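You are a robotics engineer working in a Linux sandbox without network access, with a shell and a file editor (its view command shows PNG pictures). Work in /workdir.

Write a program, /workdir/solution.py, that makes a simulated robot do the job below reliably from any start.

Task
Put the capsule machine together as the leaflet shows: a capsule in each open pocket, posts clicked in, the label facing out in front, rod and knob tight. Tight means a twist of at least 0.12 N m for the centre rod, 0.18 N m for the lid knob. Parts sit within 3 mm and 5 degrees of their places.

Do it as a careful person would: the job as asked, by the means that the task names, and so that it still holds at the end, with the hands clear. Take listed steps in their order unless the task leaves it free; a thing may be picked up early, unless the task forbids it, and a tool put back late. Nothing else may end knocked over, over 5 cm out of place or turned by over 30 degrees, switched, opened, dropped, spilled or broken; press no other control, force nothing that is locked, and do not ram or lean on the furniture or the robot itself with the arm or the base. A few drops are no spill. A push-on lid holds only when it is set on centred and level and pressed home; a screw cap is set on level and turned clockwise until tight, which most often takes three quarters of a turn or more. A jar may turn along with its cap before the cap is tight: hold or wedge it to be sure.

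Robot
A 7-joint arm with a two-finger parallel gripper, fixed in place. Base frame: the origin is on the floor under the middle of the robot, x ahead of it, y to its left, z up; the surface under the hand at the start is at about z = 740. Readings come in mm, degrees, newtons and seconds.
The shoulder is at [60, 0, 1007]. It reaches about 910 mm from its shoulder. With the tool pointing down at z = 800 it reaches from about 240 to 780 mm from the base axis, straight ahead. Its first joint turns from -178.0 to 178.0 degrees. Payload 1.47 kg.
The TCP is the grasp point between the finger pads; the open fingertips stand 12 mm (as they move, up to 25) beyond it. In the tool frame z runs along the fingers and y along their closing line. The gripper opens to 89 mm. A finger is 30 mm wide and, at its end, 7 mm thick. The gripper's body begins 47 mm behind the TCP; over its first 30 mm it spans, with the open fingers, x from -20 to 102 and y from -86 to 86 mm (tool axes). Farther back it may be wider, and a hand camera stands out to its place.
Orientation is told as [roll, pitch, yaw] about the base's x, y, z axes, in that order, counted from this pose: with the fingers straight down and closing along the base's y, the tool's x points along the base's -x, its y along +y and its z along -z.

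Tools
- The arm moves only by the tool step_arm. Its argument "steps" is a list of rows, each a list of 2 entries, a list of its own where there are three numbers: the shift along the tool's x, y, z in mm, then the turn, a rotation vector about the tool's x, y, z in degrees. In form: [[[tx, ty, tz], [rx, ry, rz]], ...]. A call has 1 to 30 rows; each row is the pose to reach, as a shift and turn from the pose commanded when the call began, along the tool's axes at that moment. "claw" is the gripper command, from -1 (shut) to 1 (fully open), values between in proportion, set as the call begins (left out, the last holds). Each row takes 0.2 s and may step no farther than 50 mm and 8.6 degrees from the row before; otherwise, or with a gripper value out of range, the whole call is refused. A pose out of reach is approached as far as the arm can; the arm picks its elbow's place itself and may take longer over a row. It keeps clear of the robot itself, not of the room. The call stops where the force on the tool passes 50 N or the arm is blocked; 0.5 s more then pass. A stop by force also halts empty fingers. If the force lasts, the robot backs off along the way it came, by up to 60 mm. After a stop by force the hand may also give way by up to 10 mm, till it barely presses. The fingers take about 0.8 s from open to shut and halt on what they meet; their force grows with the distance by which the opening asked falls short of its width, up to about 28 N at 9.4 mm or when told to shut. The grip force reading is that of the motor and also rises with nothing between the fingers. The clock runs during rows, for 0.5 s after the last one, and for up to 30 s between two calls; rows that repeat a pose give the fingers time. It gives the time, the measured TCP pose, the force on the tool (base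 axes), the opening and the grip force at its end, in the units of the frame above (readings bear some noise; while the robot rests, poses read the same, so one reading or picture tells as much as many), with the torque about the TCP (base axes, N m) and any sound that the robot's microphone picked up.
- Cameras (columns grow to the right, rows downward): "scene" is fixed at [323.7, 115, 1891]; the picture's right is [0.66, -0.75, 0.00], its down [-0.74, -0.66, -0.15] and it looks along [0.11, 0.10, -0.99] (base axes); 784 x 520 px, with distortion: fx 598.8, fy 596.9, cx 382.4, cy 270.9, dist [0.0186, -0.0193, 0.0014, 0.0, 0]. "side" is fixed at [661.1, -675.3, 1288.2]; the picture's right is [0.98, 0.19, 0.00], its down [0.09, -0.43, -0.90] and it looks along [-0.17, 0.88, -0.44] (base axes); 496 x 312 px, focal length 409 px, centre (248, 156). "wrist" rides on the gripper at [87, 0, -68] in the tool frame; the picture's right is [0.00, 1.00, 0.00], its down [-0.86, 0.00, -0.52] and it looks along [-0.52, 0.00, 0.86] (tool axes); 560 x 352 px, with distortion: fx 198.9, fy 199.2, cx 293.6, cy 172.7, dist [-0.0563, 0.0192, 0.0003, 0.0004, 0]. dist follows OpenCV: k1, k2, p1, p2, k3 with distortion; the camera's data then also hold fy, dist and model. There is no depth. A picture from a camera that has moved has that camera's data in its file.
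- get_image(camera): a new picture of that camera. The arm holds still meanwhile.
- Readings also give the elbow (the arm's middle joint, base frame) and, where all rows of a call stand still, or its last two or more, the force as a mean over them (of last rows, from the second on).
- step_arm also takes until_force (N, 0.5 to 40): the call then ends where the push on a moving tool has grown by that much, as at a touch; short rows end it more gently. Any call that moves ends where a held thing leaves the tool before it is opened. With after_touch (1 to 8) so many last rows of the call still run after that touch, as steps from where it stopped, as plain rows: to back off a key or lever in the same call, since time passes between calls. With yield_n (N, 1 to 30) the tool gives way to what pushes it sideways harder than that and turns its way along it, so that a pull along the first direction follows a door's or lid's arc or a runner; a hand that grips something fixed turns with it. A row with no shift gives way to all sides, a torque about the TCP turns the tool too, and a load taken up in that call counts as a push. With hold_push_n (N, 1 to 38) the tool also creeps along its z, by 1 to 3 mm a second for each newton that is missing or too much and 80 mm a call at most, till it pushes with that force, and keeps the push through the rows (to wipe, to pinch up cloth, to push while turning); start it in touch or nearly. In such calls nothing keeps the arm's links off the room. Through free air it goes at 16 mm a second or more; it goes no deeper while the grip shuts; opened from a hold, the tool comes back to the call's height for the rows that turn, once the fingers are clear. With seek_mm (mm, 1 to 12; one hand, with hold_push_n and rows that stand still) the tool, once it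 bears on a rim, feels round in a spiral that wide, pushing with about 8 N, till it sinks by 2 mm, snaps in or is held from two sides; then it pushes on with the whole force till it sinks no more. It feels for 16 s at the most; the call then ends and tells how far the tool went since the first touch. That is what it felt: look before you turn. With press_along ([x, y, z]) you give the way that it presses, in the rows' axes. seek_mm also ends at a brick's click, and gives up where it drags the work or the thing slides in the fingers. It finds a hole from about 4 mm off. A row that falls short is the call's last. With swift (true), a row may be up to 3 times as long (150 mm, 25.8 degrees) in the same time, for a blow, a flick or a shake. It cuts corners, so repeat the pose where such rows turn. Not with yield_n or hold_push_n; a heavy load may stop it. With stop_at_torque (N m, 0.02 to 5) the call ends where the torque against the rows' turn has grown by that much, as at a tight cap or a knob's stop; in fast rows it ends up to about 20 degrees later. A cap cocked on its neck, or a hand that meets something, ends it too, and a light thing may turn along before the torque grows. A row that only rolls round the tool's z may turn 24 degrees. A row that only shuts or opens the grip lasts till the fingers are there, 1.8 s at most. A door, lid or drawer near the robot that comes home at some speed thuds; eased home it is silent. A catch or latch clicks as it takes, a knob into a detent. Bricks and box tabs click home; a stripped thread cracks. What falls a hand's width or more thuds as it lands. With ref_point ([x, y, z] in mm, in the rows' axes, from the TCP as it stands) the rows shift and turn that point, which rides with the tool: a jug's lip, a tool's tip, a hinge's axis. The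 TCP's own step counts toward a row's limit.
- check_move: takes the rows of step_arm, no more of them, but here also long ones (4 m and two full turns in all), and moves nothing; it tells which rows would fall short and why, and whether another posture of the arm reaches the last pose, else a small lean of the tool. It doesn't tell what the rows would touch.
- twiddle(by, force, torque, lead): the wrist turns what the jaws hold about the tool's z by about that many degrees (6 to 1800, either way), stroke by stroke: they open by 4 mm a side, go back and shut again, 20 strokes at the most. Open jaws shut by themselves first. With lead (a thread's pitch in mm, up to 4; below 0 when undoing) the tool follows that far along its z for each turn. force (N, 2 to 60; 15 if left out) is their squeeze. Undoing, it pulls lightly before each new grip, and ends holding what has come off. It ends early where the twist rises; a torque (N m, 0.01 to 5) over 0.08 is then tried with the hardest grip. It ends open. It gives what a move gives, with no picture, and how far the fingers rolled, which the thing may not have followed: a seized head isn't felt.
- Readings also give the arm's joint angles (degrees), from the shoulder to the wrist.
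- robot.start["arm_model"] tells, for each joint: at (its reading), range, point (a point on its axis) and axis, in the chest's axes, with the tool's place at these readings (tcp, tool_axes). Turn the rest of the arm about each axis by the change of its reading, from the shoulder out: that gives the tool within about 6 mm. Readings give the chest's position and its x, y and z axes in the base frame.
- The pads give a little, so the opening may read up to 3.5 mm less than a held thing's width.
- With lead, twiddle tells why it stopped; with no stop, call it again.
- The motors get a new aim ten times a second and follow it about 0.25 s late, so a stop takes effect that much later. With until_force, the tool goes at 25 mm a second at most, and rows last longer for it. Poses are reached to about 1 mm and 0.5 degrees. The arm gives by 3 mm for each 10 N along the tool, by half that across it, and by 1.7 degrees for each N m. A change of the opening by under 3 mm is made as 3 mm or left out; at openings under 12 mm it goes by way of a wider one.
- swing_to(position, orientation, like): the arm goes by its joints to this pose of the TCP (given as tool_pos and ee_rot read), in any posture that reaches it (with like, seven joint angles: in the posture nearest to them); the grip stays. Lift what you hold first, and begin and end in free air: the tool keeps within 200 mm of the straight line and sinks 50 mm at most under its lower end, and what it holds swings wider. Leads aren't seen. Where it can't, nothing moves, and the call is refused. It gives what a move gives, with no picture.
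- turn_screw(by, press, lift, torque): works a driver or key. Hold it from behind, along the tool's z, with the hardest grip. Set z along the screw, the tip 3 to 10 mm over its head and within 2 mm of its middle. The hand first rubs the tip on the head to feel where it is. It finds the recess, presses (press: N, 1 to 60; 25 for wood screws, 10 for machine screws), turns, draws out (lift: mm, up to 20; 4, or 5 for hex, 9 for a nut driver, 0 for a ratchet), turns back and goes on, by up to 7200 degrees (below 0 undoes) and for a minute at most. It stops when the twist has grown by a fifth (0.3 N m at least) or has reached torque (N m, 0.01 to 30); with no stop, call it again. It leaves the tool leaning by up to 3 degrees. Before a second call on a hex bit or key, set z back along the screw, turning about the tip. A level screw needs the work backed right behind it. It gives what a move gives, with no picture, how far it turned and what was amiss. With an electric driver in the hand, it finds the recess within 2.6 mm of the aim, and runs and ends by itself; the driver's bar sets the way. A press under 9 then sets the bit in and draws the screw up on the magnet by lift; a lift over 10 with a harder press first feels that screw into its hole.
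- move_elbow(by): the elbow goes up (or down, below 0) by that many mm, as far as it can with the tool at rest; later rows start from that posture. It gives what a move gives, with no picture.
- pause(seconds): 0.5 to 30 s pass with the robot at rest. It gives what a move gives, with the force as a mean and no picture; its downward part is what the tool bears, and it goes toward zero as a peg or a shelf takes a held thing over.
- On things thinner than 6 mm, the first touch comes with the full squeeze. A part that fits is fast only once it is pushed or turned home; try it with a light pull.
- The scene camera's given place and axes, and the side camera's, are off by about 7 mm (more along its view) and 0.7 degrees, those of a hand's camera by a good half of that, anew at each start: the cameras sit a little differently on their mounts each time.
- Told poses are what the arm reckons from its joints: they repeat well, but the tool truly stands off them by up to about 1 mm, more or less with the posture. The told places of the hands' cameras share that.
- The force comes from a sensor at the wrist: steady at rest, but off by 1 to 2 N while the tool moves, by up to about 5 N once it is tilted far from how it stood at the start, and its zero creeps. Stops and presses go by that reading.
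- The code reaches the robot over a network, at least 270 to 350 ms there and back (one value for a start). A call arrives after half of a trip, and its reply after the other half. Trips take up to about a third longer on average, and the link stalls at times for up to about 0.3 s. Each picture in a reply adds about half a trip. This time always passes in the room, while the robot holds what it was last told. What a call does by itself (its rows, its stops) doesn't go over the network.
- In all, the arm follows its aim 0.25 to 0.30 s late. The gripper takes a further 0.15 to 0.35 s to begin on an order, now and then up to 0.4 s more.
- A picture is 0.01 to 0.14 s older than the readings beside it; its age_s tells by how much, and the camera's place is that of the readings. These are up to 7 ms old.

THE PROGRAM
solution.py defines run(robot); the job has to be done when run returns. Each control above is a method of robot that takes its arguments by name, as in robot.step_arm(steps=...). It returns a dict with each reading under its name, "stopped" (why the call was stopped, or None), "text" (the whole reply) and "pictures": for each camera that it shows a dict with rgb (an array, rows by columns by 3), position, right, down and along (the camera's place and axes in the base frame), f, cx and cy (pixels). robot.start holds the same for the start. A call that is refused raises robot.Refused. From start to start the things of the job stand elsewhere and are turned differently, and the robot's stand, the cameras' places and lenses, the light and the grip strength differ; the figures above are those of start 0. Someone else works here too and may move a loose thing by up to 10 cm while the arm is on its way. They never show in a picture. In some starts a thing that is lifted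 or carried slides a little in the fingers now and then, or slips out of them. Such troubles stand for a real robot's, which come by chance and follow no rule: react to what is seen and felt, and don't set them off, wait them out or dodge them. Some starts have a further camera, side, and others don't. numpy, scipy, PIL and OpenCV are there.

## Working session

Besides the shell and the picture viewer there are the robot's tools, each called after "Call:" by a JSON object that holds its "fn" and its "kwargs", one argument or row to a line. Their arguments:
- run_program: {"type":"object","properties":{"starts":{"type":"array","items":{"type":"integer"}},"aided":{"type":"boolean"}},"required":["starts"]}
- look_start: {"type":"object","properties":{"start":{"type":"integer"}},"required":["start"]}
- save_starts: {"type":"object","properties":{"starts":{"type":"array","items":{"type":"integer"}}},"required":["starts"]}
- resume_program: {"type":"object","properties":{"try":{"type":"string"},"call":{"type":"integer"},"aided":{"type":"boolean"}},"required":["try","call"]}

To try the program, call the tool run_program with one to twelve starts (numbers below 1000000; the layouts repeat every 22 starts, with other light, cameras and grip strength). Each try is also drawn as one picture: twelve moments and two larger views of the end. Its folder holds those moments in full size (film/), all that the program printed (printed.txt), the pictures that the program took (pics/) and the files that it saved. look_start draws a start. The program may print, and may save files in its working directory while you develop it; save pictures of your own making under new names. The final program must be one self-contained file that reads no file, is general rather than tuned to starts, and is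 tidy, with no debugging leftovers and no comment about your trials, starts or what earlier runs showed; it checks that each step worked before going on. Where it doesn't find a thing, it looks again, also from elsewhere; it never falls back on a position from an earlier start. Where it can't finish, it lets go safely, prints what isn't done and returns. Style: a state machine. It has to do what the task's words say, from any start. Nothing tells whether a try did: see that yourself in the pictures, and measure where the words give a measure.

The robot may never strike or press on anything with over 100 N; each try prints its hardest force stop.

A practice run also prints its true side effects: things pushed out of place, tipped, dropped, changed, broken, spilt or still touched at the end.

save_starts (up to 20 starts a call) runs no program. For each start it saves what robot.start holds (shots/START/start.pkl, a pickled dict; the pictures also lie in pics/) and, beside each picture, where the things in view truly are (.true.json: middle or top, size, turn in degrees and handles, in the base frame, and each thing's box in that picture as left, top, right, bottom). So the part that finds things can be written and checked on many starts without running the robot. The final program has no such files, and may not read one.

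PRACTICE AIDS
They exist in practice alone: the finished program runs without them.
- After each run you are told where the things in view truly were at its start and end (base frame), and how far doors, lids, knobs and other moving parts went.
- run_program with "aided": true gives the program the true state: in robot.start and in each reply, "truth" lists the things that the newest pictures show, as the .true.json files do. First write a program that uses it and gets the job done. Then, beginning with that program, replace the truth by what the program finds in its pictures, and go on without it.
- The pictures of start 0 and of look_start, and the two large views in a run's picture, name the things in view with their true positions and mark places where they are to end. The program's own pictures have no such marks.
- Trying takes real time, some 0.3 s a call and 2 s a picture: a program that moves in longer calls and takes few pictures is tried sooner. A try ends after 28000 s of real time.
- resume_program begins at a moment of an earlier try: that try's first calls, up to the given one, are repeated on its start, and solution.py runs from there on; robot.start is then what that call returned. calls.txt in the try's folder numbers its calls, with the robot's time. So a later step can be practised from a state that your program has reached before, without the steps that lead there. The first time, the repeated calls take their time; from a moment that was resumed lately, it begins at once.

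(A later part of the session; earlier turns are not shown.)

```bash
cd /workdir && cat dev/src/3_vision.py dev/src/4_find.py | head -c 29000
```

```text
# ---------------------------------------------------------------- pictures

TABLE_TINT = np.array([0.83, 1.0, 0.93], np.float32)
DIRECTIONS = 8


class Camera:
    """Holds the correction between a camera's told place and its true one."""

    def __init__(self, mount=None):
        self.mount = mount
        self.correction = np.eye(4)


class Picture:
    def __init__(self, data, camera, opening=None):
        self.camera, self.opening = camera, opening
        self.told = np.eye(4)
        self.told[:3] = np.c_[data["right"], data["down"], data["along"], data["position"]]
        self.focal = np.array([data["f"], data.get("fy", data["f"])], float)
        self.centre = np.array([data["cx"], data["cy"]], float) - 0.5
        self.dist = np.array(data.get("dist", np.zeros(5)), float)
        rgb = cv2.GaussianBlur(np.asarray(data["rgb"], np.float32), (0, 0), 0.6)
        green = (rgb[..., 1] > 1.08 * rgb[..., 0] + 2) & (rgb[..., 1] > 0.97 * rgb[..., 2])
        table = np.median(rgb[green], axis=0) if green.mean() > 0.02 else 120 * TABLE_TINT
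        self.rgb = rgb * (TABLE_TINT / table).astype(np.float32)    # the table's green becomes 1

    @property
    def pose(self):
        return self.told @ self.camera.correction

    @property
    def tool(self):
        return self.told @ inverse(self.camera.mount)

    def pixels(self, points):
        """Where points in the camera's frame show."""
        depth = np.maximum(points[..., 2], 5)
        x, y = np.clip(points[..., 0] / depth, -3, 3), np.clip(points[..., 1] / depth, -3, 3)
        k1, k2, p1, p2, _ = self.dist
        r = x * x + y * y
        grow = 1 + r * (k1 + r * k2)
        return np.stack([x * grow + 2 * p1 * x * y + p2 * (r + 2 * x * x),
                         y * grow + 2 * p2 * x * y + p1 * (r + 2 * y * y)], -1) * self.focal + self.centre

    def project(self, points):
        return self.pixels(carry(inverse(self.pose), points))

    def on_level(self, pixels, z):
        """The points at height z that show at these pixels."""
        flat = (np.reshape(pixels, (-1, 1, 2)) - self.centre) / self.focal
        flat = cv2.undistortPoints(flat, np.eye(3), self.dist)[:, 0]
        rays = np.c_[flat, np.ones(len(flat))] @ self.pose[:3, :3].T
        eye = self.pose[:3, 3]
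        return eye + rays * ((z - eye[2]) / np.minimum(rays[:, 2:], -1e-3))

    @cached_property
    def clear(self):
        """1 where the picture is not hidden by the hand."""
        mask = np.zeros(self.rgb.shape[:2], np.uint8)
        mask[4:-4, 4:-4] = 1
        if self.opening is not None:
            mask[-28:] = 0
            to_camera = inverse(self.camera.mount @ self.camera.correction)
            cube = np.array(list(itertools.product((-1, 1), repeat=3)))
            for solid in np.array(fingers(self.opening)):
                corners = self.pixels(carry(to_camera, solid[:3] + cube * (solid[3:6] + 0.8)))
                cv2.fillConvexPoly(mask, cv2.convexHull(np.round(corners).astype(np.int32)), 0)
        return mask

    @cached_property
    def colours(self):
        hue, sat, value = cv2.split(cv2.cvtColor(cv2.GaussianBlur(self.rgb, (0, 0), 0.7), cv2.COLOR_RGB2HSV))
        green = (hue > 100) & (hue < 190) & (sat > 0.09)
        masks = {
            "green": green & (sat < 0.4) & (value > 0.3),
            "red": ((hue < 14) | (hue > 345)) & (sat > 0.42),
            "pink": (hue > 295) & (hue < 352) & (sat > 0.14) & (sat < 0.62) & (value > 0.6),
            "wood": (hue > 20) & (hue < 50) & (sat > 0.2) & (sat < 0.66),
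            "orange": (hue > 8) & (hue < 34) & (sat > 0.55),
            "yellow": (hue > 40) & (hue < 64) & (sat > 0.55),
            "straw": (hue > 47) & (hue < 80) & (sat > 0.22) & (sat <= 0.55),
            "blue": (hue > 200) & (hue < 245) & (sat > 0.35) & (value > 0.3),
            "black": (value < 0.28) | ((value < 0.7) & (sat < 0.3) & ~green),
            "pale": (sat < 0.14) & (value > 0.65) & ~green,
        }
        return {name: mask.astype(np.uint8) for name, mask in masks.items()}

    @cached_property
    def edge_maps(self):
        """Edge strength from 0 to 1, one map for each direction of the edge's normal."""
        gx, gy = (cv2.Sobel(self.rgb, cv2.CV_32F, *order, scale=1 / 8) for order in ((1, 0), (0, 1)))
        total = np.sqrt((gx * gx + gy * gy).sum(2)) + 1e-6
        maps = []
        for k in range(DIRECTIONS):
            nx, ny, _ = heading(180 * k / DIRECTIONS).astype(np.float32)
            share = np.linalg.norm(gx * nx + gy * ny, axis=2) / total
            maps.append(share ** 8 * total ** 2 / (total ** 2 + 0.06 ** 2))
        return np.array(maps)

    def lookup(self, image, pixels, *layer):
        height, width = self.clear.shape
        u = np.clip(pixels[..., 0] + 0.5, 0, width - 1).astype(int)
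        v = np.clip(pixels[..., 1] + 0.5, 0, height - 1).astype(int)
        return image[(*layer, v, u)]

    def blobs(self, colour, z, smallest, largest):
        """Middles, at height z, of the patches of a colour whose area in mm^2 is within bounds."""
        mask = cv2.morphologyEx(self.colours[colour] & self.clear, cv2.MORPH_OPEN, np.ones((3, 3)))
        count, _, stats, middles = cv2.connectedComponentsWithStats(mask)
        found = []
        for i in range(1, count):
            a, b, c = self.on_level(middles[i] + [[0, 0], [1, 0], [0, 1]], z)
            if smallest < stats[i, cv2.CC_STAT_AREA] * abs(np.cross(b - a, c - a)[2]) < largest:
                found.append(a)
        return found

    def nearest_edges(self, pixels, normals, reach):
        """Offset along each normal to the most likely edge, and that edge's strength."""
        offsets = np.arange(-reach - 1, reach + 1.01, 0.25)
        probes = (pixels[:, None] + offsets[:, None] * normals[:, None]).astype(np.float32)
        profile = cv2.remap(self.rgb, probes[..., 0], probes[..., 1], cv2.INTER_CUBIC)
        slope = np.linalg.norm(profile[:, 4:] - profile[:, :-4], axis=2)
        before, middle, after = slope[:, :-2], slope[:, 1:-1], slope[:, 2:]
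        offsets = offsets[3:-3]
        peaks = middle * ((middle >= before) & (middle > after))
        best = (peaks * np.exp(-(offsets / reach) ** 2)).argmax(1)
        at = np.arange(len(best)), best
        bend = np.minimum(before[at] - 2 * middle[at] + after[at], -1e-9)
        return offsets[best] + np.clip(0.125 * (before[at] - after[at]) / bend, -0.2, 0.2), peaks[at]


# ---------------------------------------------------------------- model fitting

WEAKEST_EDGE = 0.035
TIPPED = 15.0


def distance_to(points, things, limit=100.0):
    """Distance, up to a limit, from each point to the nearest of things, given as (shape, pose)."""
    nearest = np.full(points.shape[:-1], float(limit))
    for shape, pose in things:
        away = points - carry(pose, shape.middle)
        close = np.einsum("...i,...i", away, away) < (shape.radius + np.maximum(nearest, 0)) ** 2
        if close.any():
            nearest[close] = np.minimum(nearest[close], shape.distance(carry(inverse(pose), points[close])))
    return nearest


def in_sight(points, eye, things):
    seen = np.ones(len(points), bool)
    for shape, pose in things:
        back = inverse(pose)
        seen &= ~shape.hides(carry(back, points), carry(back, eye))
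    return seen


def facing(edges, eye):
    """Which edge samples count for an eye, given in the shape's frame."""
    view = eye - edges[:, :3]
    return edges[:, 7] * view[..., 2] * (view[..., 0] * edges[:, 4] - view[..., 1] * edges[:, 3]) <= 0


def thinned(rows, limit):
    return rows[np.linspace(0, len(rows) - 1, min(limit, len(rows))).astype(int)]


def visible_edges(picture, shape, pose, others=(), every=False):
    """Points and directions, in the shape's frame, of the edge samples that face the camera."""
    eye = carry(inverse(pose), picture.pose[:3, 3])
    edges = shape.all_edges if every or tilt_of(pose) > TIPPED else shape.edges
    edges = edges[facing(edges, eye)]
    points = edges[:, :3] + edges[:, 6:7] * unit(np.cross(edges[:, 3:6], edges[:, :3] - eye))
    seen = in_sight(carry(pose, points), picture.pose[:3, 3], [(shape, pose), *others])
    return points[seen], edges[seen, 3:6]


def outline_in(picture, to_camera, points, directions):
    """Pixels and normals of edge samples."""
    pixels = picture.pixels(carry(to_camera, points))
    along = unit(picture.pixels(carry(to_camera, points + 0.1 * directions)) - pixels)
    return pixels, along[:, ::-1] * [-1, 1]


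def fit_edges(views, to_cameras, spread, reaches):
    """Finds the values that lay the edge samples of views on the pictures' edges.

    views lists (picture, points, directions); to_cameras(values) gives for each view the pose of
    its samples in the camera; spread tells how far from zero each value is expected to be.
    Returns the values and the share of samples that lie on an edge."""
    spread = np.array(spread, float)
    free = np.flatnonzero(spread)
    values, support = np.zeros(len(spread)), 0.0
    for reach in reaches:
        poses = to_cameras(values)
        nudged = [to_cameras(values + 0.01 * np.eye(len(values))[i]) for i in free]
        slopes, misses, strengths = [], [], []
        for k, (picture, points, directions) in enumerate(views):
            pixels, normals = outline_in(picture, poses[k], points, directions)
            shown = picture.lookup(picture.clear, pixels) > 0
            if not shown.any():
                continue
            points, pixels, normals = points[shown], pixels[shown], normals[shown]
            miss, strength = picture.nearest_edges(pixels, normals, reach)
            moves = [((picture.pixels(carry(n[k], points)) - pixels) * normals).sum(1) for n in nudged]
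            slopes.append(np.transpose(moves) / 0.01)
            misses.append(miss)
            strengths.append(strength)
        if sum(map(len, misses)) < 8:
            return values, 0.0
        slope, miss, strength = np.vstack(slopes), np.concatenate(misses), np.concatenate(strengths)
        trust = np.clip(strength / WEAKEST_EDGE - 0.7, 0, 2)
        step = np.zeros(len(free))
        for scale in (reach, reach / 2, reach / 4, reach / 4):
            weight = trust / (1 + ((miss - slope @ step) / scale) ** 2)
            stiffness = slope.T @ (slope * weight[:, None]) + np.diag(spread[free] ** -2)
            step = np.linalg.solve(stiffness, slope.T @ (weight * miss) - values[free] / spread[free] ** 2)
        values[free] += step
        support = np.mean((abs(miss - slope @ step) < 0.7) & (strength > WEAKEST_EDGE))
    return values, support


def refine(pictures, shape, pose, spread=(5, 5, 0, 0, 0, 5), others=(), axes=None, reaches=(3, 2, 1.5, 1.2)):
    """Fits a thing's pose, letting it shift along and turn about axes (the base's if left out)."""
    if axes is None:
        axes = frame(*carry(pose, [0, 0, shape.middle[2]]))
    views = [(p, *visible_edges(p, shape, pose, others)) for p in pictures]
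    cameras, rest = [inverse(p.pose) @ axes for p in pictures], inverse(axes) @ pose
    values, support = fit_edges(views, lambda v: [c @ twist(v) @ rest for c in cameras], spread, reaches)
    return axes @ twist(values) @ rest, support


def colour_share(pictures, shape, pose, others=()):
    """The share of a thing's painted points that show their colour."""
    hits = []
    for picture, (colour, points) in itertools.product(pictures, shape.paints.items()):
        points = carry(pose, points)
        pixels = picture.project(points[in_sight(points, picture.pose[:3, 3], others)])
        hits.extend(picture.lookup(picture.colours[colour], pixels[picture.lookup(picture.clear, pixels) > 0]))
    return np.mean(hits) if len(hits) > 6 else float(not shape.paints)


def search(picture, shape, poses, span, keep=3, plane=np.eye(3)[:2]):
    """Slides each pose by up to span within plane and returns those that match the picture best."""
    middle = carry(poses[0], [0, 0, shape.height])
    pixel = 1 / np.linalg.norm(picture.project(middle + plane) - picture.project(middle), axis=1).max()
    count = int(np.clip(span / (1.5 * pixel), 1, 10))
    steps = np.linspace(-span, span, 2 * count + 1)
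    shifts = np.array(list(itertools.product(steps, steps))) @ plane
    moves = (shifts @ picture.pose[:3, :3])[:, None].astype(np.float32)

    def score(image, points, *layer):
        pixels = picture.pixels(points.astype(np.float32) + moves)
        shown = picture.lookup(picture.clear, pixels) > 0
        return np.where(shown, picture.lookup(image, pixels, *layer), 0.3).mean(1)

    ranked = []
    for pose in poses:
        to_camera = inverse(picture.pose) @ pose
        points, directions = (thinned(rows, 100) for rows in visible_edges(picture, shape, pose))
        if len(points) < 6:
            continue
        normals = outline_in(picture, to_camera, points, directions)[1]
        layer = np.round(np.arctan2(normals[:, 1], normals[:, 0]) / np.pi * DIRECTIONS).astype(int)
        total = score(picture.edge_maps, carry(to_camera, points), layer % DIRECTIONS)
        for colour, painted in shape.paints.items():
            total += 0.6 * score(picture.colours[colour], carry(to_camera, painted))
        ranked.append((total.max(), shifted(pose, shifts[total.argmax()])))
    ranked.sort(key=lambda entry: -entry[0])
    return [pose for _, pose in ranked[:keep]]


def locate(pictures, shape, poses, span, spread=(5, 5, 0, 0, 0, 5), others=(), keep=3):
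    """The best fit near any of poses, searched in the first picture, and its quality from 0 to 1."""
    best = poses[0], 0.0
    for start in search(pictures[0], shape, poses, span, keep):
        pose, quality = refine(pictures, shape, start, spread, others)
        quality *= min(1.0, 0.15 + colour_share(pictures, shape, pose, others))
        if quality > best[1]:
            best = pose, quality
    return best


def all_turns(shape, point, z=TABLE):
    """Upright poses at a point that cover every way a thing can be turned."""
    step = np.clip(500 / shape.radius, 3, 10)
    turns = np.arange(0, 360 / shape.symmetry, step) if shape.symmetry else [0]
    return [frame(point[0], point[1], z, turn) for turn in turns]


def by_view(pictures, point):
    """The pictures that show a point, those that look straightest down on it first."""
    around = np.asarray(point) + [[x, y, 0] for x, y in [(0, 0), *oblong(25, 25)]]

    def badness(picture):
        hidden = 1 - picture.lookup(picture.clear, picture.project(around)).mean()
        return hidden + unit(point - picture.pose[:3, 3])[2]
    return sorted((p for p in pictures if badness(p) < 0), key=badness)


def calibrate(pictures, body):
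    """Fits the hand camera's correction along with the body's pose; returns that pose and the support."""
    camera = pictures[0].camera
    for reaches in ((12, 9, 6, 4), (3, 2, 1.5, 1.2, 1.2)):
        views = [(p, *visible_edges(p, BODY, body)) for p in pictures]
        cameras = [inverse(p.pose) @ body for p in pictures]
        values, support = fit_edges(views, lambda v: [inverse(twist(v)) @ c @ twist(v[6:]) for c in cameras],
                                    (4, 4, 4, 0.4, 0.4, 0.4, 8, 8, 0, 0, 0, 3), reaches)
        camera.correction, body = camera.correction @ twist(values), body @ twist(values[6:])
        for picture in pictures:
            vars(picture).pop("clear", None)
    return body, support




def fit_in_hand(picture, shape, held, pinch, doubt):
    """A held part's pose in the tool's frame.

    One view tells little along its line of sight. So a move between the pads is believed only
    where it fits clearly better than none, and a slide downward most readily."""
    gripped, axes = picture.tool @ held, picture.tool @ pinch
    axes = axes @ frame(pitch=np.degrees(np.arctan2(axes[2, 0], axes[2, 2])))
    is_broad = shape in (MECHANISM, DECK, WHEEL, BRUSH, LID)
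    crosswise = abs(shape.all_edges[:, 3:6] @ held[1, :3]) > 0.5
    drawn = shape if is_broad else shape.drawn_as(shape.all_edges[crosswise & (shape.all_edges[:, 6] == 0)])

    def fit(start, across, down, swing, cost):
        spread = (across, 0.5, down, 0.2, swing, 0.2 * bool(shape.symmetry))
        pose, quality = refine([picture], drawn, start, spread, axes=axes, reaches=(2, 1.5, 1.2))
        change = inverse(axes) @ pose @ inverse(gripped) @ axes
        cost += abs(np.r_[change[[0, 2], 3], turn_of(change)[1]]) @ [0.02, 0.004, 0.008]
        return pose, quality - doubt * cost

    pose, worth = fit(gripped, 1, 0.5, 0.7, 0) if is_broad else fit(gripped, 0.3, 0.3, 0.1, 0)
    swung = [axes @ frame(pitch=pitch) @ inverse(axes) @ gripped for pitch in range(-30, 31)]
    fits = [fit(start, 0.3 + across, 2, swing, 0.03 + 0.12 * max(across, swing))
            for across, (starts, swing) in itertools.product((0, 1), (([gripped], 0.1), (swung, 1)))
            for start in search(picture, drawn, starts, 12, 4, (axes[:3, [0, 2]] * [across, 1]).T)]
    slid, slid_worth = max(fits, key=lambda entry: entry[1], default=(pose, 0))
    log(f"inhand q {worth:.2f} {show(inverse(axes) @ pose @ inverse(gripped) @ axes)} slid q {slid_worth:.2f} {show(inverse(axes) @ slid @ inverse(gripped) @ axes)} w {picture.opening}", [picture], [(shape, pose), (shape, slid)])  #D
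    if shape is not PANE and slid_worth > max(worth, 0.45):
        return inverse(picture.tool) @ slid
    return inverse(picture.tool) @ pose if is_broad and worth > 0.55 else held


# ---------------------------------------------------------------- finding things on the table

ON_TABLE = (5, 5, 0, 0, 0, 5)
ANY_WAY = (5, 5, 5, 8, 8, 8)
# The height and the least and greatest area of the patch of colour that gives a thing away.
PATCHES = {BODY: (80, 12000, 60000), RACK: (22, 12000, 70000), LID: (12, 9000, 40000),
           WHEEL: (10, 2500, 14000), DECK: (5, 5000, 19000), BRUSH: (19, 1000, 6000),
           STAND: (8, 500, 10000), DRAWER: (30, 1400, 8000), CAPSULE: (24, 80, 1100),
           MECHANISM: (52, 350, 4500), KNOB: (22, 120, 1300)}


def resting_poses(shape, point):
    """The ways in which a thing may lie at a point, and how far a fit may stray from them."""
    if shape is not BRUSH:
        return all_turns(shape, point), ON_TABLE
    leans = [frame(z=z, pitch=pitch) @ frame(z=-19) for z, pitch in ((15, -26), (22, 0), (19, 28))]
    return [pose @ lean for pose in all_turns(shape, point) for lean in leans], ANY_WAY


def table_outline(pictures):
    corners = []
    for picture in pictures:
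        mask = cv2.morphologyEx(picture.colours["green"] & picture.clear, cv2.MORPH_OPEN, np.ones((7, 7)))
        for contour in cv2.findContours(mask, cv2.RETR_EXTERNAL, cv2.CHAIN_APPROX_SIMPLE)[0]:
            if cv2.contourArea(contour) > 0.02 * mask.size:
                corners.extend(picture.on_level(contour, TABLE)[:, :2])
    return cv2.convexHull(np.array(corners, np.float32)) if corners else None


def inside(table, point):
    """How far a point lies within the table's edge."""
    return cv2.pointPolygonTest(table, (float(point[0]), float(point[1])), True)


def sightings(pictures, shape, table, others):
    """Poses and qualities of all that looks like a shape and is none of others, the best first."""
    height, smallest, largest = PATCHES[shape]
    seeds, found = [], []
    for picture in pictures:
        for seed in picture.blobs(next(iter(shape.paints)), TABLE + height, smallest, largest):
            ray = seed + np.arange(-12, 300, 4)[:, None] * unit(picture.pose[:3, 3] - seed)
            if inside(table, seed) > -15 and distance_to(ray, others).min() > 1:
                seeds.append((unit(seed - picture.pose[:3, 3])[2], seed))
    tried = []
    for _, seed in sorted(seeds, key=lambda entry: entry[0])[:12]:
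        views = by_view(pictures, seed)
        if not views or any(np.linalg.norm((seed - point)[:2]) < near for point, near in tried):
            continue
        poses, spread = resting_poses(shape, seed)
        span = 40 if shape is STAND else np.clip(0.25 * shape.radius, 8, 30)
        pose, quality = locate(views, shape, poses, span, spread, others, keep=8 if shape is BRUSH else 3)
        tried.append((seed, max(span / 2, 0.6 * shape.radius * (quality > 0.6))))
        found.append((pose, quality))
    distinct = []
    for pose, quality in sorted(found, key=lambda entry: -entry[1]):
        if all(gap(pose, other)[0] > 20 for other, _ in distinct):
            distinct.append((pose, quality))
    return distinct


def facing_front(pictures, body):
    """Of the body's four look-alike turns, the one with the notch in the front wall."""
    def mismatch(pose):
        notch = Shape(BODY.solids, [outline(oblong(24, 9.5, -30, -70.5), 100, 2)])
        along = abs(notch.edges[:, 3]) > 0.5
        supports = []
        for chosen in (along, ~along):
            part = Shape(BODY.solids, [notch.edges[chosen]])
            supports.append(refine(pictures, part, pose, (0.1, 0.1, 0, 0, 0, 0), reaches=(1.2,))[1])
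        return supports[0] - supports[1]
    return min((body @ frame(yaw=turn) for turn in (0, 90, 180, 270)), key=mismatch)


def find_leaflet(pictures, table, shoulder):
    """The pose of the standing leaflet, from the long straight foot of its white sheet."""
    best = None, 0.4
    for picture in pictures:
        mask = cv2.morphologyEx(picture.colours["pale"] & picture.clear, cv2.MORPH_CLOSE, np.ones((7, 7)))
        for contour in cv2.findContours(mask, cv2.RETR_LIST, cv2.CHAIN_APPROX_SIMPLE)[0]:
            corners = picture.on_level(cv2.approxPolyDP(contour, 3, True), TABLE + 5)
            for a, b in zip(corners, np.roll(corners, 1, 0)):
                if not 140 < np.linalg.norm(b - a) < 450 or min(inside(table, a), inside(table, b)) < 20:
                    continue
                if np.cross(b - a, a - shoulder)[2] < 0:
                    a, b = b, a
                along = unit(b - a)
                yaw = np.degrees(np.arctan2(along[1], along[0]))
                poses = [frame(*middle[:2], TABLE, yaw) for middle in (a + 210 * along, b - 210 * along)]
                views = [picture, *(p for p in pictures if p is not picture)]
                best = max(best, locate(views, LEAFLET, poses, 12), key=lambda entry: entry[1])
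    return best[0]


def label_share(pictures, pane):
    """How much of the label's yellow shows on a pane's -y side, whichever way the pane leans."""
    shares = [0.0]
    for picture, lean in itertools.product(pictures, (-PANE_LEAN, PANE_LEAN)):
        points = carry(pane @ frame(roll=lean), LABEL)
        if unit(picture.pose[:3, 3] - points.mean(0)) @ pane[:3, 1] < -0.25:
            yellow = picture.colours["yellow"] & picture.clear
            shares.append(picture.lookup(yellow, picture.project(points)).mean())
    return max(shares)


def label_match(pictures, pane):
    """How well the label shows where a pose has it: bright from the front and dull from behind."""
    total, points = 0.0, carry(pane, LABEL)
    for picture in pictures:
        front = -unit(picture.pose[:3, 3] - points.mean(0)) @ pane[:3, 1]
        bright, dull = (picture.lookup(picture.colours[colour] & picture.clear, picture.project(points)).mean()
                        for colour in ("yellow", "straw"))
        total += abs(front) * (bright + dull) + front * (3 * bright - dull)
    return total




# ---------------------------------------------------------------- finding a part that has fallen

def table_grid(table, pitch, margin):
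    low, high = table.min((0, 1)), table.max((0, 1))
    points = itertools.product(np.arange(low[0], high[0], pitch), np.arange(low[1], high[1], pitch), [TABLE])
    return np.array([point for point in points if inside(table, point) > margin])


def grounded(points, things):
    """Points moved up or down to the top of whatever stands there."""
    levels = TABLE + np.arange(208, -1, -2.0)
    columns = np.repeat(np.array(points, float)[:, None], len(levels), 1)
    columns[..., 2] = levels
    solid = distance_to(columns, [thing for thing in things if thing[0] not in (PANE, POST, ROD)], 1) <= 0
    solid[:, -1] = True
    return columns[np.arange(len(columns)), solid.argmax(1)]


def unexplained(picture, things, table):
    """1 where a picture shows neither the hand, the leaflet nor an edge of the table or of the things."""
    mask = picture.clear.copy()
    rim = carry(inverse(picture.pose), outline(list(table[:, 0]), TABLE, 1)[:, :3])
    for pixel in picture.pixels(rim[rim[:, 2] > 50]):
        cv2.circle(mask, np.round(pixel).astype(int).tolist(), 3, 0, -1)
    for shape, pose in things:
        if shape is LEAFLET:
            cv2.fillConvexPoly(mask, cv2.convexHull(picture.project(carry(pose, shape.skin)).astype(np.int32)), 0)
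        points, directions = visible_edges(picture, shape, pose, every=True)
        ends = picture.project(carry(pose, points[:, None] + [[-2.5], [2.5]] * directions[:, None]))
        cv2.polylines(mask, list(np.round(ends).astype(np.int32)), False, 0, 2)
    return mask


def match_scores(pictures, maps, shape, poses):
    """How well each of many poses matches the pictures' edge maps and colours."""
    edges, total = thinned(shape.all_edges, 60).astype(np.float32), 0.0
    for picture, image in zip(pictures, maps):
        to_camera = (inverse(picture.pose) @ poses).astype(np.float32)
        turns, shifts = to_camera[:, :3, :3].transpose(0, 2, 1), to_camera[:, None, :3, 3]
        points = edges[:, :3] @ turns + shifts
        normals = unit(np.cross(edges[:, 3:6] @ turns, points))
        layer = np.round(np.arctan2(normals[..., 1], normals[..., 0]) / np.pi * DIRECTIONS).astype(int)
        total += picture.lookup(image, picture.pixels(points + edges[:, 6:7] * normals), layer % DIRECTIONS).mean(1)
        for colour, painted in shape.paints.items():
            pixels = picture.pixels(thinned(painted, 10).astype(np.float32) @ turns + shifts)
            total += 0.3 / len(shape.paints) * picture.lookup(picture.colours[colour], pixels).mean(1)
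    return total


def strewn(shape, seeds, random):
    """For each seed a pose that rests at its level, on a face or leaning on an edge."""
    count = len(seeds)
    angles = np.c_[random.uniform(0, 360, count), random.uniform(-45, 45, count) * random.integers(0, 2, count)]
    faces = Rotation.create_group("O").as_matrix()[random.integers(0, 24, count)]
    turns = Rotation.from_euler("ZX", angles, degrees=True).as_matrix() @ faces
    poses = np.tile(np.eye(4), (count, 1, 1))
    poses[:, :3, :3] = turns
    poses[:, :3, 3] = seeds - (turns @ random.choice(shape.all_edges, count)[:, :3, None])[..., 0]
    poses[:, 2, 3] = seeds[:, 2] - (turns[:, 2] @ shape.skin.T).min(1)
    return poses


def jostled(shape, poses, size, random):
    """Poses moved at random so that their edges shift by about size; half of them stay level."""
    values = random.normal(0, size, (len(poses), 6)) * random.uniform(0.2, 1.2, (len(poses), 1))
    values[::2, 2:5] = 0
    moved = poses.copy()
    moved[:, :3, :3] = Rotation.from_rotvec(1.5 * values[:, 3:] / shape.radius).as_matrix() @ poses[:, :3, :3]
    moved[:, :3, 3] += values[:, :3] + (poses - moved)[:, :3, :3] @ shape.middle
    return moved


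def hunt(pictures, shape, table, others, random):
    """Likely poses, the best first, of a part that may lie anywhere and in any way."""
    fresh = [np.where(unexplained(p, others, table), p.edge_maps, np.float32(0.12)) for p in pictures]

    @lru_cache(maxsize=1)
    def maps(size):
        kernel = np.ones((2 * size - 1, 2 * size - 1))
        return [np.array([cv2.GaussianBlur(cv2.dilate(cv2.blur(layer, (2, 2)), kernel), (0, 0), 0.6 * size)
                          for layer in layers]) for layers in fresh]

    seeds = grounded(table_grid(table, 10, 15), others)
    odds = np.ones(len(seeds))
    for picture, layers in zip(pictures, fresh):
        signs = sum((picture.colours[colour] for colour in shape.paints), layers.max(0))
        odds *= 0.05 + picture.lookup(cv2.GaussianBlur(signs, (0, 0), 4), picture.project(seeds + 8 * UP))
    poses, scores = [], []
    for _ in range(20):
        poses.append(strewn(shape, random.choice(seeds, 4000, p=odds / odds.sum()), random))
        scores.append(match_scores(pictures, maps(3), shape, poses[-1]))
    poses, scores = np.concatenate(poses), np.concatenate(scores)
    for size, keep in ((3, 400), (3, 250), (2, 150), (2, 100), (2, 60), (1, 40), (1, 30), (1, 20), (1, 16)):
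        poses = poses[np.argsort(-scores)[:8 * keep]]
        sunk = distance_to(np.array([carry(pose, thinned(shape.skin, 40)) for pose in poses]), others, 1).min(1)
        poses = poses[np.argsort(sunk < -3 * size, kind="stable")]
        cells = np.round(np.c_[(poses[:, :3, :3] @ shape.middle + poses[:, :3, 3]) / 20, 1.5 * poses[:, :3, 2]])
        poses = poses[np.sort(np.unique(cells, axis=0, return_index=True)[1])[:keep]]
        for _ in range(2):
            brood = jostled(shape, np.repeat(poses, 24, 0), 1.6 * size, random)
            brood[::24] 
```

```bash
cd /workdir && tail -n 28 dev/src/4_find.py && cat dev/src/5_arm.py dev/src/6_plan.py
```

```text
    seeds = grounded(table_grid(table, 10, 15), others)
    odds = np.ones(len(seeds))
    for picture, layers in zip(pictures, fresh):
        signs = sum((picture.colours[colour] for colour in shape.paints), layers.max(0))
        odds *= 0.05 + picture.lookup(cv2.GaussianBlur(signs, (0, 0), 4), picture.project(seeds + 8 * UP))
    poses, scores = [], []
    for _ in range(20):
        poses.append(strewn(shape, random.choice(seeds, 4000, p=odds / odds.sum()), random))
        scores.append(match_scores(pictures, maps(3), shape, poses[-1]))
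    poses, scores = np.concatenate(poses), np.concatenate(scores)
    for size, keep in ((3, 400), (3, 250), (2, 150), (2, 100), (2, 60), (1, 40), (1, 30), (1, 20), (1, 16)):
        poses = poses[np.argsort(-scores)[:8 * keep]]
        sunk = distance_to(np.array([carry(pose, thinned(shape.skin, 40)) for pose in poses]), others, 1).min(1)
        poses = poses[np.argsort(sunk < -3 * size, kind="stable")]
        cells = np.round(np.c_[(poses[:, :3, :3] @ shape.middle + poses[:, :3, 3]) / 20, 1.5 * poses[:, :3, 2]])
        poses = poses[np.sort(np.unique(cells, axis=0, return_index=True)[1])[:keep]]
        for _ in range(2):
            brood = jostled(shape, np.repeat(poses, 24, 0), 1.6 * size, random)
            brood[::24] = poses
            scores = match_scores(pictures, maps(size), shape, brood).reshape(-1, 24)
            poses, scores = brood[24 * np.arange(len(poses)) + scores.argmax(1)], scores.max(1)
    return list(poses[np.argsort(-scores)])


def flips(shape, pose):
    """A pose and those turned half round about the part's middle."""
    middle = frame(*shape.middle)
    return [pose @ middle @ frame(yaw=yaw, roll=roll) @ inverse(middle) for roll in (0, 180) for yaw in (0, 180)]
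# ---------------------------------------------------------------- the arm

WIDE_OPEN = 88.8
TRAVEL_ROOM = 30.0
UNREACHED = -999.0


class Setback(Exception):
    """A step did not go as it should."""


class Kinematics:
    """The arm's joints, for many poses at a time."""

    def __init__(self, start):
        model = start["arm_model"]
        chest, tool = np.eye(4), np.eye(4)
        chest[:3] = np.c_[np.transpose(start["chest axes"]), start["chest position"]]
        tool[:3] = np.c_[np.transpose(model["tool_axes"]), model["tcp"]]
        self.tool = chest @ tool
        self.rest, self.limits = np.array(model["at"]), np.array(model["range"])
        self.points = carry(chest, model["point"])
        self.axes = unit(np.array(model["axis"]) @ chest[:3, :3].T)
        self.shoulder = self.points[0]

    def azimuth(self, point):
        away = point - self.shoulder
        return np.degrees(np.arctan2(away[..., 1], away[..., 0]))

    def forward(self, joints):
        """Tool poses, and a point and the direction of each joint's axis."""
        turn, shift = np.tile(np.eye(3), (len(joints), 1, 1)), np.zeros((len(joints), 3))
        points, axes = [], []
        for point, axis, angles in zip(self.points, self.axes, (joints - self.rest).T):
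            points.append(turn @ point + shift)
            axes.append(turn @ axis)
            turn = turn @ Rotation.from_rotvec(np.outer(angles, axis), degrees=True).as_matrix()
            shift = points[-1] - turn @ point
        poses = np.tile(np.eye(4), (len(joints), 1, 1))
        poses[:, :3, :3], poses[:, :3, 3] = turn, shift
        return poses @ self.tool, np.stack(points, 1), np.stack(axes, 1)

    def solve(self, poses):
        """Joint angles with the elbow up, and how many degrees they keep from their limits."""
        poses = np.array(poses)
        joints = np.tile([0.0, 20, 0, 100, 0, 60, 0], (len(poses), 1))
        joints[:, 0] = self.azimuth(poses[:, :3, 3] - 200 * poses[:, :3, 2])
        yaws = np.arctan2(-poses[:, 1, 0] - poses[:, 0, 1], poses[:, 1, 1] - poses[:, 0, 0])
        joints[:, 6] = (joints[:, 0] - np.degrees(yaws)) % 360 - 180
        free = [0, 1, 3, 4, 5, 6]
        for _ in range(25):
            now, points, axes = self.forward(joints)
            turn = Rotation.from_matrix(poses[:, :3, :3] @ now[:, :3, :3].transpose(0, 2, 1)).as_rotvec()
            miss = np.c_[(poses - now)[:, :3, 3] / 300, turn]
            if abs(miss).max() < 1e-3:
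                break
            slopes = np.dstack([np.cross(axes, now[:, None, :3, 3] - points) / 300, axes])[:, free]
            stiffness = slopes @ slopes.transpose(0, 2, 1) + 1e-4 * np.eye(6)
            step = np.degrees(np.linalg.solve(stiffness, slopes @ miss[..., None])[..., 0])
            joints[:, free] += step / np.maximum(abs(step).max(1, keepdims=True) / 20, 1)
            joints[:, 3] = np.maximum(joints[:, 3], 28)
        joints[:, 6] = (joints[:, 6] + 180) % 360 - 180
        low, high = self.limits.T.copy()
        low[[1, 3, 5]] = -38, 34, 10    # short of the robot's body, of a stretched elbow and wrist
        margin = np.minimum(joints - low, high - joints).min(1) - 2
        return joints, np.where(abs(miss).max(1) < 3e-3, margin, UNREACHED)

    def room(self, joints, things):
        """Distance from the wrist and the forearm to things and to the table."""
        _, points, axes = self.forward(joints)
        wrist, flange = points[:, 5], points[:, 6]
        middles = np.stack([*(wrist - k * axes[:, 4] for k in range(0, 300, 60)),
                            *(flange - k * axes[:, 6] for k in (0, 50, 100)),
                            *(wrist + k * axes[:, 5] for k in (-40, 40))], 1)
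        return np.minimum(distance_to(middles, things), middles[..., 2] - TABLE).min(1) - 55


def joint_path(first, last):
    return np.linspace(first, last, int(abs((last - first) * [3, 2, 1, 2, 1, 1, 1]).max() / 7) + 2)


def room_for(points, tools, things):
    """For each tool pose, the distance from points that ride on it to things and to the table."""
    tools = np.array(tools)
    moved = points @ tools[:, :3, :3].transpose(0, 2, 1) + tools[:, None, :3, 3]
    return np.minimum(distance_to(moved, things, TRAVEL_ROOM + 5), moved[..., 2] - TABLE).min(1)


class Arm:
    def __init__(self, robot):
        self.robot = robot
        self.kinematics = Kinematics(robot.start)
        self.gripped = 0.0    # the width of the part that is being carried
        self.sounds = ""
        self.take_note(robot.start)
        self.aim = self.pose    # the commanded pose, from which rows count
        self.camera = Camera()
        self.camera.mount = inverse(self.pose) @ Picture(robot.start["pictures"]["wrist"], self.camera).told

    def take_note(self, reply):
        self.reply = reply
        self.pose = frame(*reply["tool_pos"], *reply["ee_rot"][::-1]) @ POINT_DOWN
        self.joints = np.array(reply["joint angles"])
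        self.opening = reply["gripper_width"]
        self.stopped = reply["stopped"] or ""
        self.sounds += " ".join(line for line in reply["text"].splitlines() if line.startswith("heard"))
        if self.gripped and ("left the tool" in self.stopped or self.opening < 0.4 * self.gripped):
            self.gripped, self.aim = 0.0, self.pose
            raise Setback("it slipped out of the fingers")

    def picture(self):
        return Picture(self.robot.get_image(camera="wrist")["pictures"]["wrist"], self.camera, self.opening)

    def follow(self, poses, opening=None, **options):
        """Goes through poses and tells whether it got to the last without being stopped."""
        if opening is not None:
            options["claw"] = float(np.clip(2 * opening / WIDE_OPEN - 1, -1, 1))
        for first in range(0, len(poses), 30):
            changes = [inverse(self.aim) @ pose for pose in poses[first:first + 30]]
            rows = [[change[:3, 3].round(3).tolist(), turn_of(change).round(3).tolist()] for change in changes]
            self.take_note(self.robot.step_arm(steps=rows, **options))
            self.aim = self.aim @ changes[-1]
            distance, angle = gap(self.aim, self.pose)
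            if self.stopped or "hold_push_n" in options or distance > 5 or angle > 3:
                self.aim = self.pose
                return False
        return True

    def move(self, target, step=25.0, **options):
        return self.follow(between(self.aim, target, step, 6), **options)

    def set_jaws(self, opening):
        self.follow([self.aim], opening)

    def call(self, control, **arguments):
        self.take_note(getattr(self.robot, control)(**arguments))
        self.aim = self.pose

    def torque_about(self, axis):
        """The torque on the tool about the upright line through a pose."""
        lever = (self.pose - axis)[:3, 3] / 1000
        return self.reply["moment"][2] + np.cross(lever, self.reply["ft_force"])[2]

    def swing(self, joints, target):
        """Goes by the joints, in legs short enough to stay near the straight line."""
        legs = int(abs(joints[0] - self.joints[0]) // 70) + 1
        stations = np.linspace(self.joints, joints, legs + 1)[1:]
        for station, pose in zip(stations, [*self.kinematics.forward(stations)[0][:-1], target]):
            try:
                self.call("swing_to", position=pose[:3, 3].tolist(), orientation=angles_of(pose @ POINT_DOWN),
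                          like=station.tolist())
            except self.robot.Refused:
                return False
            if self.stopped or gap(pose, self.pose)[0] > 8:
                return False
            self.aim = pose
        return True

    def glide(self, joints, target):
        """Goes the way of a swing, but gently, row by row."""
        first = self.posture_at(self.aim)
        poses = [*self.kinematics.forward(joint_path(first, joints))[0][1:-1], target]
        return self.follow([row for a, b in zip([self.aim, *poses], poses) for row in between(a, b, 35, 8)])

    def posture_at(self, pose):
        """Joint angles for a pose near the present one."""
        (joints,), (margin,) = self.kinematics.solve([pose])
        joints[6] += 360 * np.round((self.joints[6] - joints[6]) / 360)
        return joints if margin > UNREACHED else self.joints

    def raised(self, pose, level):
        """A pose lifted to a level and drawn in as far as the reach demands, with its joints."""
        inward = -heading(self.kinematics.azimuth(pose[:3, 3]))
        lift = max(level - pose[2, 3], 0)
        poses = [shifted(pose, lift * UP + k * inward) for k in np.r_[0:lift + 11:10, -10:-60:-10]]
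        joints, margin = self.kinematics.solve(poses)
        reached = margin > np.clip(self.kinematics.solve([pose])[1][0] - 2, UNREACHED, -1)
        first = np.argmax(reached)
        return (poses[first], joints[first]) if reached[first] else (None, None)

    def travel(self, target, things, load=np.zeros((0, 3))):
        """Goes to a pose over the things, as low as leaves room for the arm, the hand and its load."""
        skin = hand(self.opening).skin
        points = np.vstack([skin, load])

        def is_free(riders, a, b, wanted):
            room = room_for(riders, [a, *between(a, b, 15, 5)], things)
            return room.min() > min(room[0], room[-1], wanted) - 1.5

        distance, angle = gap(self.aim, target)
        if distance < 120 and angle < 30 and is_free(points, self.aim, target, 15):
            near = abs(self.kinematics.solve([target])[0][0, 6] - self.joints[6]) < 90
            if near and self.move(target):
                return
        for level in min(self.aim[2, 3], target[2, 3]) + np.arange(0, 450, 25):
            start, (end, last) = self.raised(self.aim, level)[0], self.raised(target, level)
            if start is None or end is None:
                continue
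            path = joint_path(self.posture_at(start), last)
            if (self.kinematics.room(path, things).min() > 15
                    and room_for(points, self.kinematics.forward(path)[0], things).min() > TRAVEL_ROOM
                    and is_free(skin, end, target, 0)):
                break
        else:
            raise Setback("there is no free way for the arm")
        if gap(self.aim, start)[0] > 1 and not self.move(start, 35):
            raise Setback(f"the arm was stopped as it rose: {self.stopped}")
        usual, other = (self.glide, self.swing) if self.gripped else (self.swing, self.glide)
        if not usual(last, end) and ("force" in self.stopped or "blocked" in self.stopped or not other(last, end)):
            raise Setback(f"the arm was stopped on its way: {self.stopped}")
        if gap(end, target)[0] > 0.1 and not self.move(target):
            raise Setback(f"the arm was stopped as it came down: {self.stopped}")

    def viewpoint(self, point, distance, yaw, things, pitches=(0, 20, 40, 55, 70)):
        """A free pose within reach that aims the camera at a point, as near to a yaw as may be."""
        options = sorted(itertools.product(range(-180, 180, 15), pitches),
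                         key=lambda option: abs(option[0]) + 0.8 * abs(option[1] - pitches[0]))
        sight = frame(*carry(self.camera.mount, [0, -0.1 * distance, distance]))
        points = hand(WIDE_OPEN).skin
        for rise in (0, 50, 100, 160):
            poses = [frame(*(point + rise * UP), yaw + turn, pitch) @ POINT_DOWN @ inverse(sight)
                     for turn, pitch in options]
            for pose, joints, margin in zip(poses, *self.kinematics.solve(poses)):
                if (margin > 3 and self.kinematics.room(joints[None], things)[0] > 20
                        and room_for(points, [pose], things)[0] > 20):
                    return pose
        raise Setback("there is no place to look from")

    def look_at(self, point, distance, yaw, things, **options):
        self.travel(self.viewpoint(point, distance, yaw, things, **options), things)
        return self.picture()


# ---------------------------------------------------------------- choosing a grip

class Handling:
    """How a shape is gripped and set in."""

    def __init__(self, widths, floor, catches, holds=(), handle=(0, 0), draw=25, proud=0.0, torque=None):
        self.widths = widths      # the width between the jaws for each yaw of the hand, the best first
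        self.floor = floor        # how low on the standing part the fingertips go
        self.catches = catches    # heights over its place at which it may catch on a rim
        self.holds = holds        # point, yaw and width of further grips, for when it lies awkwardly
        self.handle = handle      # where on it the fingers meet
        self.draw = draw          # how far it is first lifted straight up
        self.proud = proud        # how high it stands before it is clicked or screwed home
        self.torque = torque      # the twist, in N m, from which on it is tight


HANDLING = {
    DRAWER: Handling({0: 6, 90: 31.6}, 52, (90, 6), [((0, 0, 62), 0, 6), ((0, 0, 60), 90, 31.6),
                                                     ((0, 0, 18), 90, 38.4)]),
    MECHANISM: Handling({0: 28.6, 180: 28.6}, 41, (58, 50),
                        [((0, 2, 45), 0, 28.6), ((0, 2, 7), 0, 28.6), ((0, 0, 32), 90, 59), ((0, -10, 35), 90, 60)], handle=(0, 2)),
    DECK: Handling({yaw: 20 for yaw in range(0, 360, 90)}, 8, (6,)),
    WHEEL: Handling({0: 29}, 13, (23,)),
    BRUSH: Handling({90: 6, 270: 6, 0: 35.4, 180: 35.4}, 22, (13,),
                    [((2, 0, 30), 0, 35.4), ((0, 0, 17.7), 90, 37.8)], handle=(2, 0)),
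    CAPSULE: Handling({0: 29.5}, 13.5, (10,), [((0, 0, 19), 0, 29.5)]),
    ROD: Handling({0: 7.5}, 132, (58, 51), [((0, 0, 92), 0, 7), ((0, 0, 71), 0, 22)], draw=55, proud=6.3, torque=0.12),
    POST: Handling({0: 18}, 86, (12,), [((0, 0, z), 0, 18) for z in (95, 60, 35)], proud=2.0),
    PANE: Handling({0: 3, 180: 3}, 75, (100,), [((x, 0, 88), 0, 3) for x in (0, -50, 50)]),
    LID: Handling({yaw: 40 for yaw in range(0, 90, 15)}, 13.5, (38, 7)),
    KNOB: Handling({0: 28}, 4, (12.4,), [((0, 0, 11), 0, 28)], proud=4.4, torque=0.18),
}


class Grip:
    """The hand at a hold on a part, with the point of the pads that lies aside and inset from their tip."""

    def __init__(self, shape, hold, width, aside=0.0, inset=0.0, cost=0.0):
        self.width, self.cost = width, cost
        self.wide, self.loose = (width + 11 + 3 * (width > 4), max(width + 7, 14)) if width else (0, 0)
        self.pinch = frame(aside, 0, tip_length(width) - inset)
        self.tool = hold @ POINT_DOWN @ inverse(self.pinch)
        points = carry(inverse(self.tool), shape.skin)
        self.depth = tip_length(width) - points[abs(points[:, 0]) < 25, 2].min()


@lru_cache(maxsize=None)
def grips(shape):
    """All grips that keep the hand clear of the part itself, the most trusted first."""
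    handling, found = HANDLING[shape], []
    inset = min(15, (shape.height - handling.floor) / 2)
    tilts = [0] if shape is CAPSULE else range(-60, 61, 5)
    for tilt, (yaw, width) in itertools.product(tilts, handling.widths.items()):
        aside = (15 - inset) * min(1, abs(tilt) / 25)    # a leaning finger holds with its lower corner
        height = handling.floor + heading(abs(tilt)) @ [inset, 15 - aside, 0]
        cost = 0.15 * abs(tilt) + 2 * (tilt != 0) + 4 * (width != next(iter(handling.widths.values())))
        found.append(Grip(shape, frame(*handling.handle, height, yaw, tilt), width, -np.sign(tilt) * aside, inset, cost))
    for (point, yaw, width), turn, tilt, (aside, inset) in itertools.product(
            handling.holds, (0, 180), range(-135, 136, 15), [(0, 13), (0, 7), (-9, 6), (9, 6)]):
        if not turn or shape in (MECHANISM, BRUSH, PANE):
            cost = 12 + 0.05 * abs(tilt) + 0.2 * abs(aside) - 0.3 * inset
            found.append(Grip(shape, frame(*point, yaw + turn, tilt), width, aside, inset, cost))
    clear = [grip for grip in found if shape.distance(carry(grip.tool, hand(grip.wide).skin)).min() > 0.3
             and hand(grip.width + 2).distance(carry(inverse(grip.tool), shape.skin)).min() > 0]
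    return sorted(clear, key=lambda grip: grip.cost)


def look_alikes(pose, symmetry):
    if not symmetry and tilt_of(pose) > 3:    # start a round thing from where its y axis is level
        pose = pose @ frame(yaw=np.degrees(np.arctan2(pose[2, 1], pose[2, 0])))
    return [pose @ frame(yaw=turn) for turn in np.arange(0, 360, 360 / (symmetry or 24))]


def best_station(kinematics, poses, grip, opening, rise, things):
    """Of a part's poses, the one that leaves most room to the hand as it holds, lifts and backs off."""
    best = -np.inf, None
    points = np.vstack([hand(opening).skin, hand(grip.width).skin[::3]])
    tools = np.array(poses) @ grip.tool
    poses = np.array(poses)[(tools[:, 2, :3] @ points.T).min(1) + tools[:, 2, 3] > TABLE + 0.5]
    if not len(poses):
        return best
    paths = np.stack([*(frame(z=k * rise) @ poses @ grip.tool for k in (0, 0.5, 1)),
                      *(poses @ grip.tool @ frame(z=-k * (grip.depth + 20)) for k in (0.3, 0.6, 1))], 1)
    joints, margins = kinematics.solve(paths.reshape(-1, 4, 4))
    for pose, path, angles, margin in zip(poses, paths, joints.reshape(-1, 6, 7), margins.reshape(-1, 6)):
        if margin.min() < 0 or np.ptp(angles[:, 6]) > 90:
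            continue
        ease = 0.2 * min(margin.min(), 20) - 0.005 * abs(angles[0, 6])
        if ease + 8 > best[0] and room_for(points, path[:1], things)[0] > 0.5:
            room = min(room_for(points, path, things).min(), kinematics.room(angles, things).min() - 15, 8)
            if room > 0.5 and ease + room_worth(room) > best[0]:
                best = ease + room_worth(room), pose
    return best


def room_worth(room):
    return np.interp(room, [0, 2, 8], [-4, 4, 8])


def choose_grip(kinematics, shape, options, sources, targets, rise, things):
    """Of some grips, the one that serves best at both ends, with its source and target."""
    best = -np.inf, None
    for grip in options:
        if best[1] and grip.cost > min(best[1][0].cost + 10, 24 - best[0]):
            break
        taking, source = best_station(kinematics, sources, grip, grip.wide, HANDLING[shape].draw, things)
        if taking + 12 - grip.cost > best[0]:
            giving, target = best_station(kinematics, targets, grip, grip.loose, rise, things)
            if taking + giving - grip.cost > best[0]:
                best = taking + giving - grip.cost, (grip, source, target)
    if best[1]: log(f"plan score {best[0]:.1f} grip {show(best[1][0].tool @ POINT_DOWN)} pinch {best[1][0].pinch[[0, 2], 3].round()}")  #D
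    return best[1]


def free_spots(table, shoulder, things, near, count=3):
    """Points on the table with much room round them, in easy reach and not far from a point."""
    grid = table_grid(table, 25, 80)
    room = distance_to(grid + 10 * UP, things, 130)
    reach = np.linalg.norm((grid - shoulder)[:, :2], axis=1)
    worth = room - 0.08 * np.linalg.norm(grid - near, axis=1) - 0.5 * np.maximum(abs(reach - 560) - 70, 0)
    spots = []
    for _ in range(count):
        spots.append(grid[worth.argmax()])
        worth[np.linalg.norm(grid - spots[-1], axis=1) < 100] = -np.inf
    return spots


def laid_on(shape, point, attitude):
    """The pose in which a part with this attitude rests on a point."""
    points = carry(attitude, shape.skin)
    return shifted(attitude, point - [*points[:, :2].mean(0), points[:, 2].min()])


def fingertips_on(shape):
    """The shut fingers set on a part's top, upright or leaning on one corner."""
    return [Grip(shape, frame(z=shape.height, pitch=tilt), 0, -15 * np.sign(tilt))
            for tilt in sorted(range(-40, 41, 5), key=abs)]


# ---------------------------------------------------------------- a pane that lies flat
# It is wider than the jaws open. So its foot is laid against a side of the rack, and one pad lifts
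# its top edge till both fingers get round it. A wall's frame has its y axis pointing into the rack.

RAISED_PANE = frame(roll=35)
RAISING_OPENING = 26.0
RAISING_WAY = [(97.5, 1, 8), (96, 6, 15), (94, 15, 30), (82, 38, 35)]    # distance, elevation, lean of the pad


def walls(rack):
    return [rack @ frame(yaw=yaw) @ frame(offset, -distance)
            for yaw, distance, offsets in ((0, 80, (0, -50, 50)), (180, 80, (0, -50, 50)),
                                           (90, 142.5, (0,)), (270, 142.5, (0,))) for offset in offsets]


def laid_at(wall, pane, distance):
    """The pose of a flat pane, with the same side up, whose foot lies at a distance from a wall."""
    return wall @ frame(0, -distance, 1.5, roll=90) @ frame(yaw=180 * (pane[2, 1] < 0))


def raising_pose(wall, tool, distance, elevation, lean):
    """The hand, turned like tool, with the tip of its outer pad at a distance and elevation from a wall's foot."""
    side = np.sign(tool[:3, 1] @ wall[:3, 1])
    return (wall @ frame(roll=-elevation) @ frame(y=-distance, roll=elevation + lean) @ frame(yaw=90 - 90 * side)
            @ POINT_DOWN @ frame(0, side * RAISING_OPENING / 2, -tip_length(RAISING_OPENING)))


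def sliding_way(shape, start, goal, via):
    """Poses of a part that slides to a point, turns there and slides on to a goal."""
    middle, end = carry(start, shape.middle), carry(goal, shape.middle)
    turn = yaw_of(goal @ inverse(start))
    corners = [frame(*middle[:2]), frame(*via[:2]), frame(*via[:2], yaw=turn), frame(*end[:2], yaw=turn)]
    way = [pose for a, b in zip(corners, corners[1:]) for pose in between(a, b, 10, 5)]
    return np.array([corners[0], *way]) @ inverse(corners[0]) @ start


def pressing_way(kinematics, moves, point, opening, things):
    """Tool poses that keep the fingertips on a point of a sliding part, with the most room; None if there are none."""
    best = 0.0, None
    for yaw in range(0, 360, 30):
        tools = moves @ frame(*point, yaw) @ POINT_DOWN @ frame(z=-tip_length(opening))
        joints, margins = kinematics.solve(tools)
        if margins.min() > 0 and abs(np.diff(joints[:, 6])).max() < 90:
            room = room_for(hand(opening).skin, frame(z=3) @ tools, things)
            best = max(best, (room.mean() * (room.min() > 0), tools), key=lambda entry: entry[0])
    return best[1]


def hindrance(shape, way, things):
    """How long a sliding way is and how much of it leads through things, tall ones above all."""
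    points = np.array([carry(pose, thinned(shape.skin, 80)) for pose in way])
    total = len(way)
    for height, weight in ((3, 10), (28, 50)):
        points[..., 2] = TABLE + height
        total += weight * (distance_to(points, things, 5).min(1) < 3).sum()
    return total
```

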